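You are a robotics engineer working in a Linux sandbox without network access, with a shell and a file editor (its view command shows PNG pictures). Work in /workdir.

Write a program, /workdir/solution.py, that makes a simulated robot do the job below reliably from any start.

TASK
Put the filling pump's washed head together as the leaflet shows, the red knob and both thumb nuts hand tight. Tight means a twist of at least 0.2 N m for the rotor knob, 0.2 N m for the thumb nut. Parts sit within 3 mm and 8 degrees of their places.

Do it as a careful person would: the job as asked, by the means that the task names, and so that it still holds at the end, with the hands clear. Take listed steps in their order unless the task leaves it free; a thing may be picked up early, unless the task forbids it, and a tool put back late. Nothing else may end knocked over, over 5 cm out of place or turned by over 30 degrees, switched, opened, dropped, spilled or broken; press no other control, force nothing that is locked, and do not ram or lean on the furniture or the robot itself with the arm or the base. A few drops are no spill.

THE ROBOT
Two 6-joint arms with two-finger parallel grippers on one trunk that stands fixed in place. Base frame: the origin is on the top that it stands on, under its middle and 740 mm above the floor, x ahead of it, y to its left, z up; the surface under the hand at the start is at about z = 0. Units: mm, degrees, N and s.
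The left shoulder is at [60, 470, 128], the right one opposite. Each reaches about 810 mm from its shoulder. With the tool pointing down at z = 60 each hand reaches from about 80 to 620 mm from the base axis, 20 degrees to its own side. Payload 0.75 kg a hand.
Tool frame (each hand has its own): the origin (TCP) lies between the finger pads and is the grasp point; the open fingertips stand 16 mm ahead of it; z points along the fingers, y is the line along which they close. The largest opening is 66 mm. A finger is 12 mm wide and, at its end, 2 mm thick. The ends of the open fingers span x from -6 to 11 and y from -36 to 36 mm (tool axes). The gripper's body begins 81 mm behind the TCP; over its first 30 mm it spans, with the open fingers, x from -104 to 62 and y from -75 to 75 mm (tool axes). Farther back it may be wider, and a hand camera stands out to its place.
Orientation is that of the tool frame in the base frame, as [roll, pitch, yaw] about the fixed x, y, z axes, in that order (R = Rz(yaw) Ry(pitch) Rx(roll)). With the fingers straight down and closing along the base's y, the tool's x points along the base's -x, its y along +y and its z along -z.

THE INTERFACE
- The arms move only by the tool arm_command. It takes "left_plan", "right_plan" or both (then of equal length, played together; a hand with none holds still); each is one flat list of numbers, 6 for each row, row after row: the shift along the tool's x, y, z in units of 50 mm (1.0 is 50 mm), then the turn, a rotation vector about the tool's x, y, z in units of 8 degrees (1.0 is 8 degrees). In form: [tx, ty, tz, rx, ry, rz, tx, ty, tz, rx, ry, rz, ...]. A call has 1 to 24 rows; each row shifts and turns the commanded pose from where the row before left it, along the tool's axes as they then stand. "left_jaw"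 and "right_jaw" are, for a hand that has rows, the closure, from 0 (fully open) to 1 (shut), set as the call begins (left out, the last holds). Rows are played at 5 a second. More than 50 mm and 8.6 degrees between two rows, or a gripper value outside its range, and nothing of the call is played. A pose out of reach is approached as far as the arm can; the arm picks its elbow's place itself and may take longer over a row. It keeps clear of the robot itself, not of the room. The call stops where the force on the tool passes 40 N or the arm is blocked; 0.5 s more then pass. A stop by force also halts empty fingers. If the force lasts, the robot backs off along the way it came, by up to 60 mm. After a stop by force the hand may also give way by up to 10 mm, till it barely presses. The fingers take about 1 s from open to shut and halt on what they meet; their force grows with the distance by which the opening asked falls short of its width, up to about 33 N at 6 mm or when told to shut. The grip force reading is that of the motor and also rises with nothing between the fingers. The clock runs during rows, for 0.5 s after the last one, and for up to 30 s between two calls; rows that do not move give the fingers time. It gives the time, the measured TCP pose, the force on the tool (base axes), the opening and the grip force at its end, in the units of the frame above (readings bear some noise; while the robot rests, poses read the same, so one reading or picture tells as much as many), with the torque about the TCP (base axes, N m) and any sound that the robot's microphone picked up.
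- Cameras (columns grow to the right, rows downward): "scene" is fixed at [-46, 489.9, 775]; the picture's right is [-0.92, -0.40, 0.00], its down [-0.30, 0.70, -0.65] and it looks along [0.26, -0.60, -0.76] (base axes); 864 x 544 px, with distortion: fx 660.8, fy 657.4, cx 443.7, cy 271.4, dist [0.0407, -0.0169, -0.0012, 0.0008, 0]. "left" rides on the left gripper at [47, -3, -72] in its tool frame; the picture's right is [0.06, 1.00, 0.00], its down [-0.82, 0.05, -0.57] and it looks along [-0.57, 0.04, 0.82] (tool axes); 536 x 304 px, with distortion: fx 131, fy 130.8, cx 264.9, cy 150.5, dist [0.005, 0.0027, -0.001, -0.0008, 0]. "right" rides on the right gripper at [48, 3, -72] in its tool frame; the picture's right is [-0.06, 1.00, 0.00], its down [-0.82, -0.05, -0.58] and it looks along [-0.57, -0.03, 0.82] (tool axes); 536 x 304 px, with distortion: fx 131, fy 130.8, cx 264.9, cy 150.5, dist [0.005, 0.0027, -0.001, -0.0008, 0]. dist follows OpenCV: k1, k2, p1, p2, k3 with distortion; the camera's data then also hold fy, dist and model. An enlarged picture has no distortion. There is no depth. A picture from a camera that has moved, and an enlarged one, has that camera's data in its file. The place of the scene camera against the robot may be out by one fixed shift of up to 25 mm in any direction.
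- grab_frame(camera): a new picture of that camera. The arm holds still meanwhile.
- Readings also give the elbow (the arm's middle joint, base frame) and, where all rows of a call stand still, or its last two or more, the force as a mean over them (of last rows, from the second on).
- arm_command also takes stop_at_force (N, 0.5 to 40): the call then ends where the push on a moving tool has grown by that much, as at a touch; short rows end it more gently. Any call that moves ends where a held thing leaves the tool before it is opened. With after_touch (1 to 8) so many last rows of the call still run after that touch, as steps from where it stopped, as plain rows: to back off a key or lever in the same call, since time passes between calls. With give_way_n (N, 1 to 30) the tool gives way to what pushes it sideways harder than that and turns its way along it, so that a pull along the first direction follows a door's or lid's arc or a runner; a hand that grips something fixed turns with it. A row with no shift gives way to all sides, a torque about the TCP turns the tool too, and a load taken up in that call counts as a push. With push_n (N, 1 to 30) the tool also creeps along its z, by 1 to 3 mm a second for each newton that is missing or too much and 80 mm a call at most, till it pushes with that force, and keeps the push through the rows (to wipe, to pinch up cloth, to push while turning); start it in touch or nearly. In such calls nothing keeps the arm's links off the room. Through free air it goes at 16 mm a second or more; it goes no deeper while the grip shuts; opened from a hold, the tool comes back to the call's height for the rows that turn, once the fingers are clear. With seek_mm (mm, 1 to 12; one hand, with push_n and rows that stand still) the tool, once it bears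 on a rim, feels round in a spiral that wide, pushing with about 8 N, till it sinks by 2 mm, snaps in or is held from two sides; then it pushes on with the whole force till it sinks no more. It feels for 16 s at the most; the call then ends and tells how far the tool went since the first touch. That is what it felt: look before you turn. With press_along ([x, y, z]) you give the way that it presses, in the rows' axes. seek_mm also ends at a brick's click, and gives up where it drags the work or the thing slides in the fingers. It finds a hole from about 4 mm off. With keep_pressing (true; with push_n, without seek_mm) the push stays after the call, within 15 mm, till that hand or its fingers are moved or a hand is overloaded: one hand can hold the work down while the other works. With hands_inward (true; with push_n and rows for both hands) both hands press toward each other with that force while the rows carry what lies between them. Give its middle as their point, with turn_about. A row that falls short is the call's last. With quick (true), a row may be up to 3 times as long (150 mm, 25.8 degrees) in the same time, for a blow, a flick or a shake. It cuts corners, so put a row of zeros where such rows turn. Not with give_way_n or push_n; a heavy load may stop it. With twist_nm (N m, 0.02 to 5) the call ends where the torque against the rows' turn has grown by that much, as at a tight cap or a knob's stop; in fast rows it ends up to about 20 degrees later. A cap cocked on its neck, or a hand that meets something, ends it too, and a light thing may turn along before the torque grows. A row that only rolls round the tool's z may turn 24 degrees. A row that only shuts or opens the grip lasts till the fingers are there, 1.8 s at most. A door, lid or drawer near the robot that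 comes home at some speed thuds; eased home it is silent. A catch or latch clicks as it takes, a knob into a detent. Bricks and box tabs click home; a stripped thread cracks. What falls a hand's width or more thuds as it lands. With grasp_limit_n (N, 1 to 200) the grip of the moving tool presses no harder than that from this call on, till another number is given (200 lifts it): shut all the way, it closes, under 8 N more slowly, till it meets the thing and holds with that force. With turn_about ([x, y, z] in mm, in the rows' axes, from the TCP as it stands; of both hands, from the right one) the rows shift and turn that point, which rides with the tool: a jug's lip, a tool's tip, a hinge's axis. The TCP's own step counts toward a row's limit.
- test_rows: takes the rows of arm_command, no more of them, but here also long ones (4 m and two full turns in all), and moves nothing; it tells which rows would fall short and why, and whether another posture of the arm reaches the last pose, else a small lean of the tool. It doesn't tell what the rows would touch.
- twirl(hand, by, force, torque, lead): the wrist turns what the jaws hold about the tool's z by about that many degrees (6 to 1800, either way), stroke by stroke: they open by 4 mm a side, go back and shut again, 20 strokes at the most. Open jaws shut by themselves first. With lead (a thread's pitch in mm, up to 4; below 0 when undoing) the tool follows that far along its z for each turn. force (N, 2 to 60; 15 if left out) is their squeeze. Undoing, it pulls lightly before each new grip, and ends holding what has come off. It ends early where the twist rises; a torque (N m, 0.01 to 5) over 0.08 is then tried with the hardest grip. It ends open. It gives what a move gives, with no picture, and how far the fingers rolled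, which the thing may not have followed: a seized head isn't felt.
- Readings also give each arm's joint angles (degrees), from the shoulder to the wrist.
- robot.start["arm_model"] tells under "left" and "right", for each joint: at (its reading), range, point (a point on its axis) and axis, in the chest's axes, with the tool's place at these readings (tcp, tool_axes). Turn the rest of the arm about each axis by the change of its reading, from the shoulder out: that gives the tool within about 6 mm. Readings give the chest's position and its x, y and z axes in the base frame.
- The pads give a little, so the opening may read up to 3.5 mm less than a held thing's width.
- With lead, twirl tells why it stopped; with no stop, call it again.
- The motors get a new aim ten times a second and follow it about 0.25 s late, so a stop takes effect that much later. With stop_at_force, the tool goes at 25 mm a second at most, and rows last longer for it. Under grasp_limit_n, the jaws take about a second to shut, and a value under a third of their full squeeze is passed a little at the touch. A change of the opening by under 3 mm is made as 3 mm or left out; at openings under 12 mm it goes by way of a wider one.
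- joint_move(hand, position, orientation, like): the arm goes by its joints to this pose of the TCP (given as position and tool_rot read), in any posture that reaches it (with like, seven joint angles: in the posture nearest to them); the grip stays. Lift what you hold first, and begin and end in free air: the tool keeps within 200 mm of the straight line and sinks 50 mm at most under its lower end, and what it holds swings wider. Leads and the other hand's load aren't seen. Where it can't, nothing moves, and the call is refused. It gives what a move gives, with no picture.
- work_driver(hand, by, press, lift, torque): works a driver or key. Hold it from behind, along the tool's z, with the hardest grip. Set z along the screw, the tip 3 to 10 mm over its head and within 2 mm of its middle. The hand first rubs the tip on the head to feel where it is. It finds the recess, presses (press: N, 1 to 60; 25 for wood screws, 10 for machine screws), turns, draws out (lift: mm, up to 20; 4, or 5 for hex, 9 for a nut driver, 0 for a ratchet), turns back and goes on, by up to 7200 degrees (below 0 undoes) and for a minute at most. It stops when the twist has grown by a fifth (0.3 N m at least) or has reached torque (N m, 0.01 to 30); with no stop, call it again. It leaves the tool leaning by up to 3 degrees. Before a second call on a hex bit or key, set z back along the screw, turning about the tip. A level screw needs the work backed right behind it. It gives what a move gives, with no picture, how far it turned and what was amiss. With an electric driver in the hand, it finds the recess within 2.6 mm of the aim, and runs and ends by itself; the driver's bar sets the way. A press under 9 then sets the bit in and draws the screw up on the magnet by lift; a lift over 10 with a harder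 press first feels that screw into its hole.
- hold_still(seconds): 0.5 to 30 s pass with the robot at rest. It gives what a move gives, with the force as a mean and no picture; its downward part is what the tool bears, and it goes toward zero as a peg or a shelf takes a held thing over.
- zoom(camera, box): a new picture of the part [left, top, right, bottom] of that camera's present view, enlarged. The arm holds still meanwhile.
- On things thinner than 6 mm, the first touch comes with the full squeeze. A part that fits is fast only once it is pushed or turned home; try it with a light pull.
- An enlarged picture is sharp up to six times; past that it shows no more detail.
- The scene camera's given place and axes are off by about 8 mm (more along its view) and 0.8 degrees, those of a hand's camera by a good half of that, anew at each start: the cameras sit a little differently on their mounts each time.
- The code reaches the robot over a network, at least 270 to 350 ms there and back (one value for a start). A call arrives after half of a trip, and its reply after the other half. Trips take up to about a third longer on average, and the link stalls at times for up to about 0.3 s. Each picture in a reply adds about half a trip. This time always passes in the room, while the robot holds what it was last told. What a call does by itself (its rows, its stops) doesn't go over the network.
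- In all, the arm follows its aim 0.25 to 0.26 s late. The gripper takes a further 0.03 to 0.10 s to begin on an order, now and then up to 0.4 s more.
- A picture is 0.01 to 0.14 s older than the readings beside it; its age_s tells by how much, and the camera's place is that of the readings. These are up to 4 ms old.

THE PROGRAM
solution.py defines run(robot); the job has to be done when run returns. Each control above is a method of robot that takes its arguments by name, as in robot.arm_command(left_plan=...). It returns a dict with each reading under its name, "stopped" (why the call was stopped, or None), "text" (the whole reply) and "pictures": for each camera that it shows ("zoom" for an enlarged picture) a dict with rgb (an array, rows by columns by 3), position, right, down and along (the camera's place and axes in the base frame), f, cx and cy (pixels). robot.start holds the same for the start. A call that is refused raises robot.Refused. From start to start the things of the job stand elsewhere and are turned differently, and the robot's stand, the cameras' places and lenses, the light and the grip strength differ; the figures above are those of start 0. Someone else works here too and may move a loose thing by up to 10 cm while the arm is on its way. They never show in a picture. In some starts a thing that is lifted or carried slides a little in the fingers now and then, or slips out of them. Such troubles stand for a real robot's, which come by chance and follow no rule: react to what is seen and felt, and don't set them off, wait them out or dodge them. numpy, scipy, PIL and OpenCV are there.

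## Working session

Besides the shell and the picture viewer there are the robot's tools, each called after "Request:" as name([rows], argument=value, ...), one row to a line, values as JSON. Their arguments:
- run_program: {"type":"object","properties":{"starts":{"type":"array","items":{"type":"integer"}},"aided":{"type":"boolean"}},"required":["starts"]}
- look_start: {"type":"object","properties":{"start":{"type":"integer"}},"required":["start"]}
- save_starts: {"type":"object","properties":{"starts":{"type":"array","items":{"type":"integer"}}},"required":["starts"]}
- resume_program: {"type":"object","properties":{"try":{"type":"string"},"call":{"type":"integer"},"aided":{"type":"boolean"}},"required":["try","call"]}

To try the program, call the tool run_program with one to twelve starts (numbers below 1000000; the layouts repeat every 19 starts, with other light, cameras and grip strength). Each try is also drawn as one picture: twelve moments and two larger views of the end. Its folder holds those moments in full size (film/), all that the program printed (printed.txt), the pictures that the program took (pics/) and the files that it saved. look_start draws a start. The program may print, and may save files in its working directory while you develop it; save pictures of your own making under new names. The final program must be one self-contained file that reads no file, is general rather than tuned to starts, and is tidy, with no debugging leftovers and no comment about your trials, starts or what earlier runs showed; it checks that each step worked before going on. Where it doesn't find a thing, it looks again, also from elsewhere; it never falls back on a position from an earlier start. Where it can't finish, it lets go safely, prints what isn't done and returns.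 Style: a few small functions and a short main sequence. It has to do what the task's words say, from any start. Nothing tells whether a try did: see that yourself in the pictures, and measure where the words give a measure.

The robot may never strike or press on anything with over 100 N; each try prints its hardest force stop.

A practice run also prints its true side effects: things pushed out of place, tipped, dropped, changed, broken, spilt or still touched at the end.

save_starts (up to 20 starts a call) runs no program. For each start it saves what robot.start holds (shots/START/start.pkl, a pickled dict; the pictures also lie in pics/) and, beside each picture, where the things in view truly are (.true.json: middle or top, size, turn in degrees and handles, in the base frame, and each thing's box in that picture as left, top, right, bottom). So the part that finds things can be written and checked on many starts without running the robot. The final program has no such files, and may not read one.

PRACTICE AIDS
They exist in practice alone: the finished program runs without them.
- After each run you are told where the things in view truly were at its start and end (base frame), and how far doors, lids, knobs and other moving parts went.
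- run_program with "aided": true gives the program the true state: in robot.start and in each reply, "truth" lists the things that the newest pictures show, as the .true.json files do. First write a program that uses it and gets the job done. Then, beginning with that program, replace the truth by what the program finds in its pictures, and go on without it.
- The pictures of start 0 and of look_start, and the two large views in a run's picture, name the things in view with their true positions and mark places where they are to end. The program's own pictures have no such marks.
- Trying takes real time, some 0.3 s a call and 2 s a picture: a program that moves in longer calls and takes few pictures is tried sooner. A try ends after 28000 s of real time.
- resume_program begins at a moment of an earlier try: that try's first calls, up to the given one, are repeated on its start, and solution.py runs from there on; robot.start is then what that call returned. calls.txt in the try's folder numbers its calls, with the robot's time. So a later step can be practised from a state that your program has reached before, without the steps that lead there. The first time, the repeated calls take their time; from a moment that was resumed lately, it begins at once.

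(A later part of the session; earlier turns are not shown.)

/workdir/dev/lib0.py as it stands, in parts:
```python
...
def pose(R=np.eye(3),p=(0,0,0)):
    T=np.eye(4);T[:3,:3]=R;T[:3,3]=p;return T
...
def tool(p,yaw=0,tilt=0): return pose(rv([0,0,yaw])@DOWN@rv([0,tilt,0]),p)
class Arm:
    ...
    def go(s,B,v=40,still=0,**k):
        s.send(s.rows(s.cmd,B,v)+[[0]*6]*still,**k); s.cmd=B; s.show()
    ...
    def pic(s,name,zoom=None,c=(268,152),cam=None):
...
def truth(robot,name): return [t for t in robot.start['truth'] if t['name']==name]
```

View /tmp/a.png

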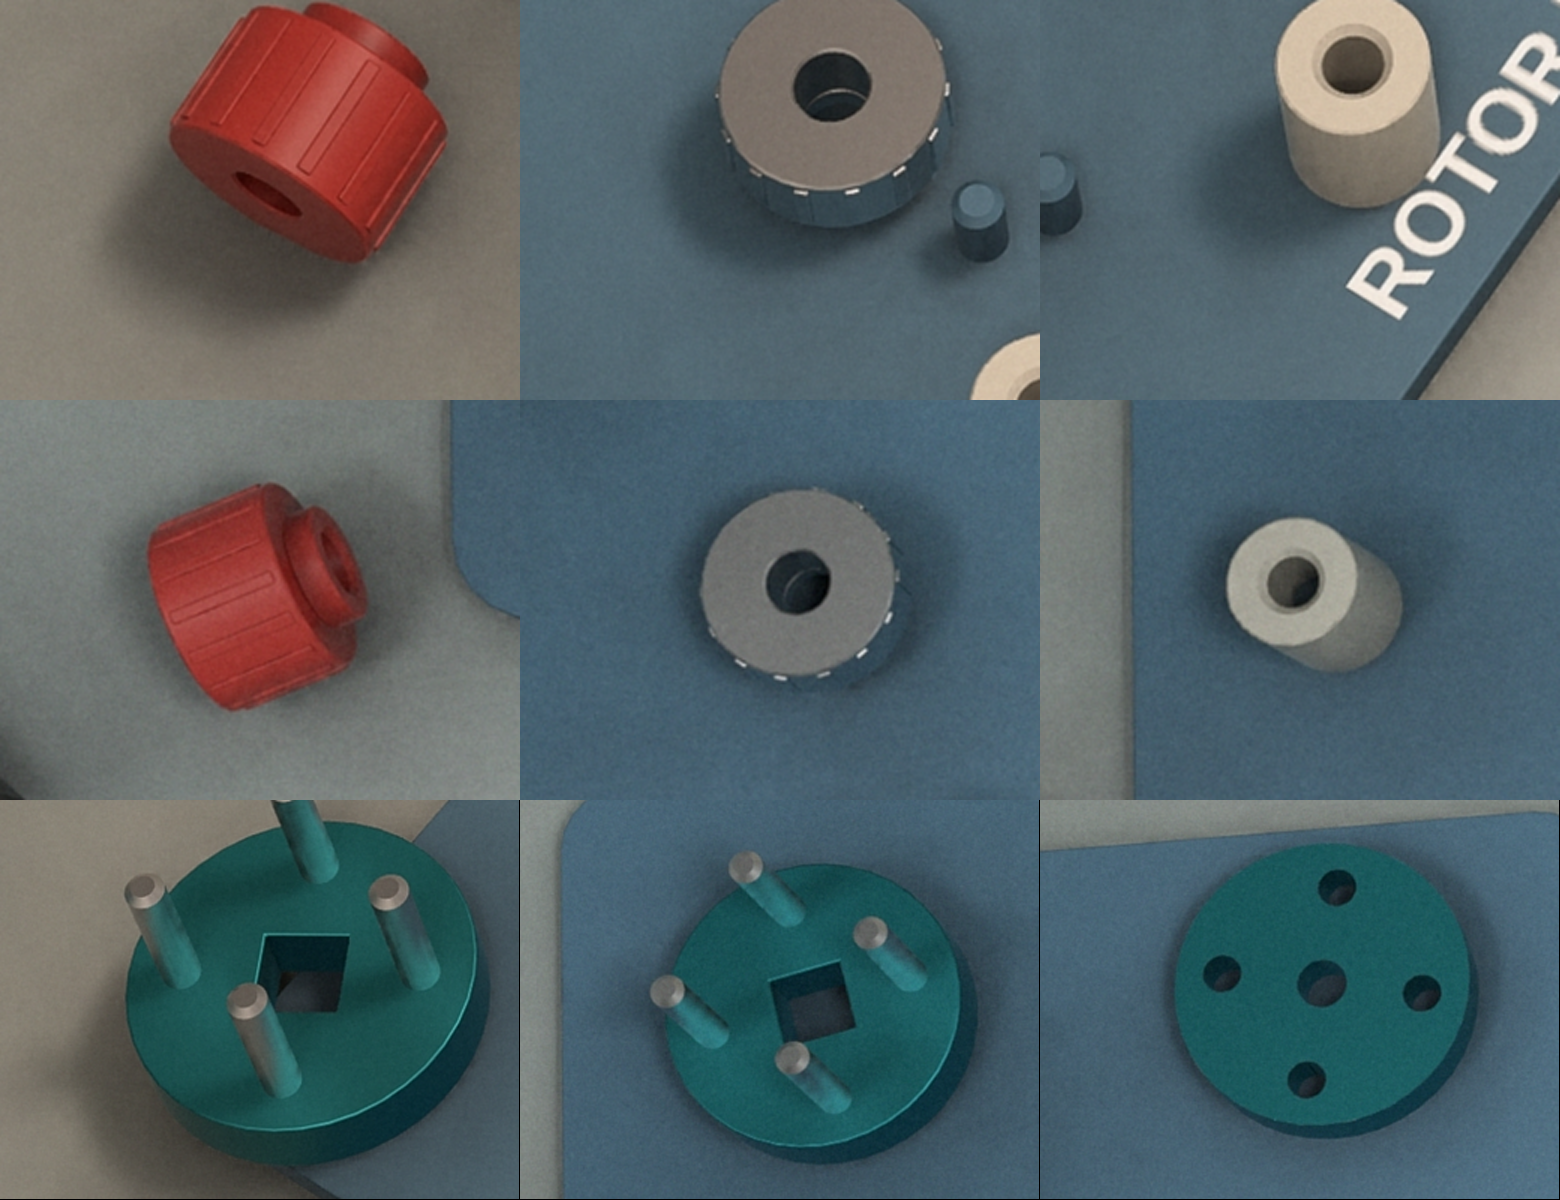

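View /tmp/b.png

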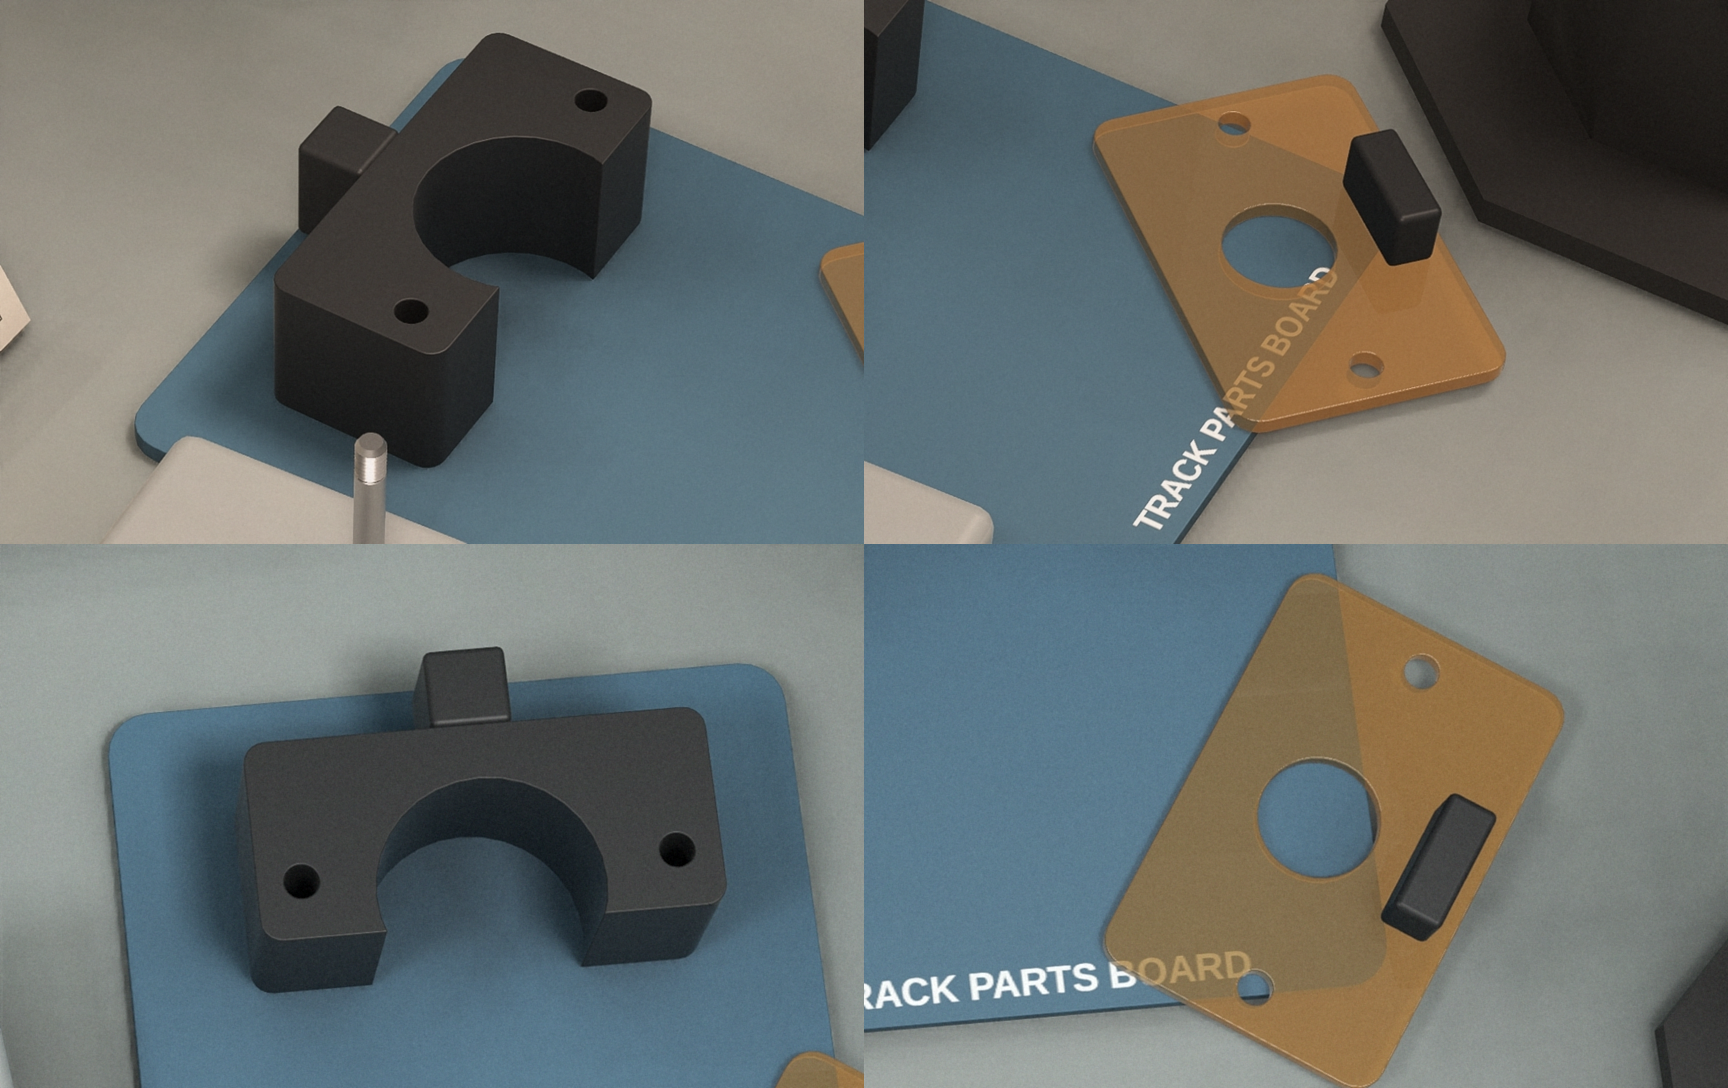

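```bash
cd /workdir; cat > dev/e2.py <<'EOF'
def aim(a,P):
    p=a.robot.start['pictures'][a.side]; T0=pose(Rot.from_euler('xyz',a.robot.start[a.side+'_tool_rot'],degrees=True).as_matrix(),a.robot.start[a.side+'_position'])
    C=a.T@np.linalg.inv(T0)@pose(np.array([p['right'],p['down'],p['along']]).T,p['position'])
    d=C[:3,:3].T@(np.array(P)-C[:3,3]); return (p['cx']+p['f']*d[0]/d[2],p['cy']+p['f']*d[1]/d[2])
def spic(a,name,P,z):
    p=a.robot.start['pictures']['scene']; d=np.array(P)-p['position']
    u=(p['cx']+p['f']*(d@p['right'])/(d@p['along']),p['cy']+p['f']*(d@p['down'])/(d@p['along']))
    u=(np.clip(u[0],432/z+1,863-432/z),np.clip(u[1],272/z+1,543-272/z))
    a.pic(name,z,u,'scene')
def run(robot):
    t0=time.time(); print('begin',t0)
    L,R=Arm(robot,'left'),Arm(robot,'right')
    pump=truth(robot,'filling pump')[0]; c=np.array(pump['centre']); 
    def view(a,P,top,yaw,name,zooms,tilt=0,up=True):
        T=tool((P[0],P[1],top),yaw,tilt); T[:3,3]+=T[:3,0]*8
        if up:
            a.go(pose(a.cmd[:3,:3],(a.cmd[0,3],a.cmd[1,3],max(a.cmd[2,3],top,110))))
            a.go(pose(T[:3,:3],(T[0,3],T[1,3],a.cmd[2,3])))
        a.go(T)
        for z in zooms:
            u=aim(a,P); a.pic(f'{name}_{z}',z,(u[0],max(u[1],153/z)))
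    L.go(tool((250,400,220)))
    spic(L,'s_pump',c+[0,0,10],4)
    R.go(tool((R.cmd[0,3],R.cmd[1,3],270))); R.go(tool((200,-200,200)))
    for j,n in ((0,'open'),(0.5,'half'),(0.8,'q')):
        R.go(R.cmd,jaw=j,still=4); R.pic('fr_'+n,3,(266,150)); R.pic('fr1_'+n,1.01)
    R.go(R.cmd,jaw=0.4)
    for yaw in (0,45,90,135):
        R.go(tool((200,-200,120),yaw)); spic(R,f'side{yaw}',(200,-200,190),2.6)
    R.go(tool((200,-200,120),45),jaw=0)
    for n in ('tube track','pump cover'):
        t=truth(robot,n)[0]; p=np.array(t['centre'])
        for yaw in (0,90): view(R,p,t['foot_top_z'][1]+40,yaw,n.split()[1]+str(yaw),[1.8])
    R.go(tool((R.cmd[0,3],R.cmd[1,3],190),90))
    a=np.radians(pump['yaw']); sh=c+12*np.array([-np.sin(a),np.cos(a),0])+[0,0,30]
    for yaw in (-60,-15,30,75,120,165):
        view(R,sh,165,yaw,f'pump{yaw}',[2.5],up=yaw==-60)
    R.go(tool((200,-300,230),60))
    for n,zs in (('pump rotor',[3]),('rotor disc',[3.5]),('rotor knob',[5]),('thumb nut',[5]),('pump roller',[5])):
        for i,t in enumerate(truth(robot,n)[:2]):
            p=np.array(t['centre']); view(L,p,t['foot_top_z'][1]+28,0,n.split()[1]+str(i),zs)
            if i==0: view(L,p,t['foot_top_z'][1]+28,-40,n.split()[1]+'t',zs,tilt=-25,up=False)
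    L.go(tool((L.cmd[0,3],L.cmd[1,3],200))); 
    for j,n in ((0,'open'),(0.5,'half'),(0.8,'q')):
        L.go(L.cmd,jaw=j,still=4); L.pic('fl_'+n,3,(266,150))
    print('end',time.time(),time.time()-t0)
EOF
cat dev/lib0.py dev/e2.py > solution.py
```

```text
(no output)
```

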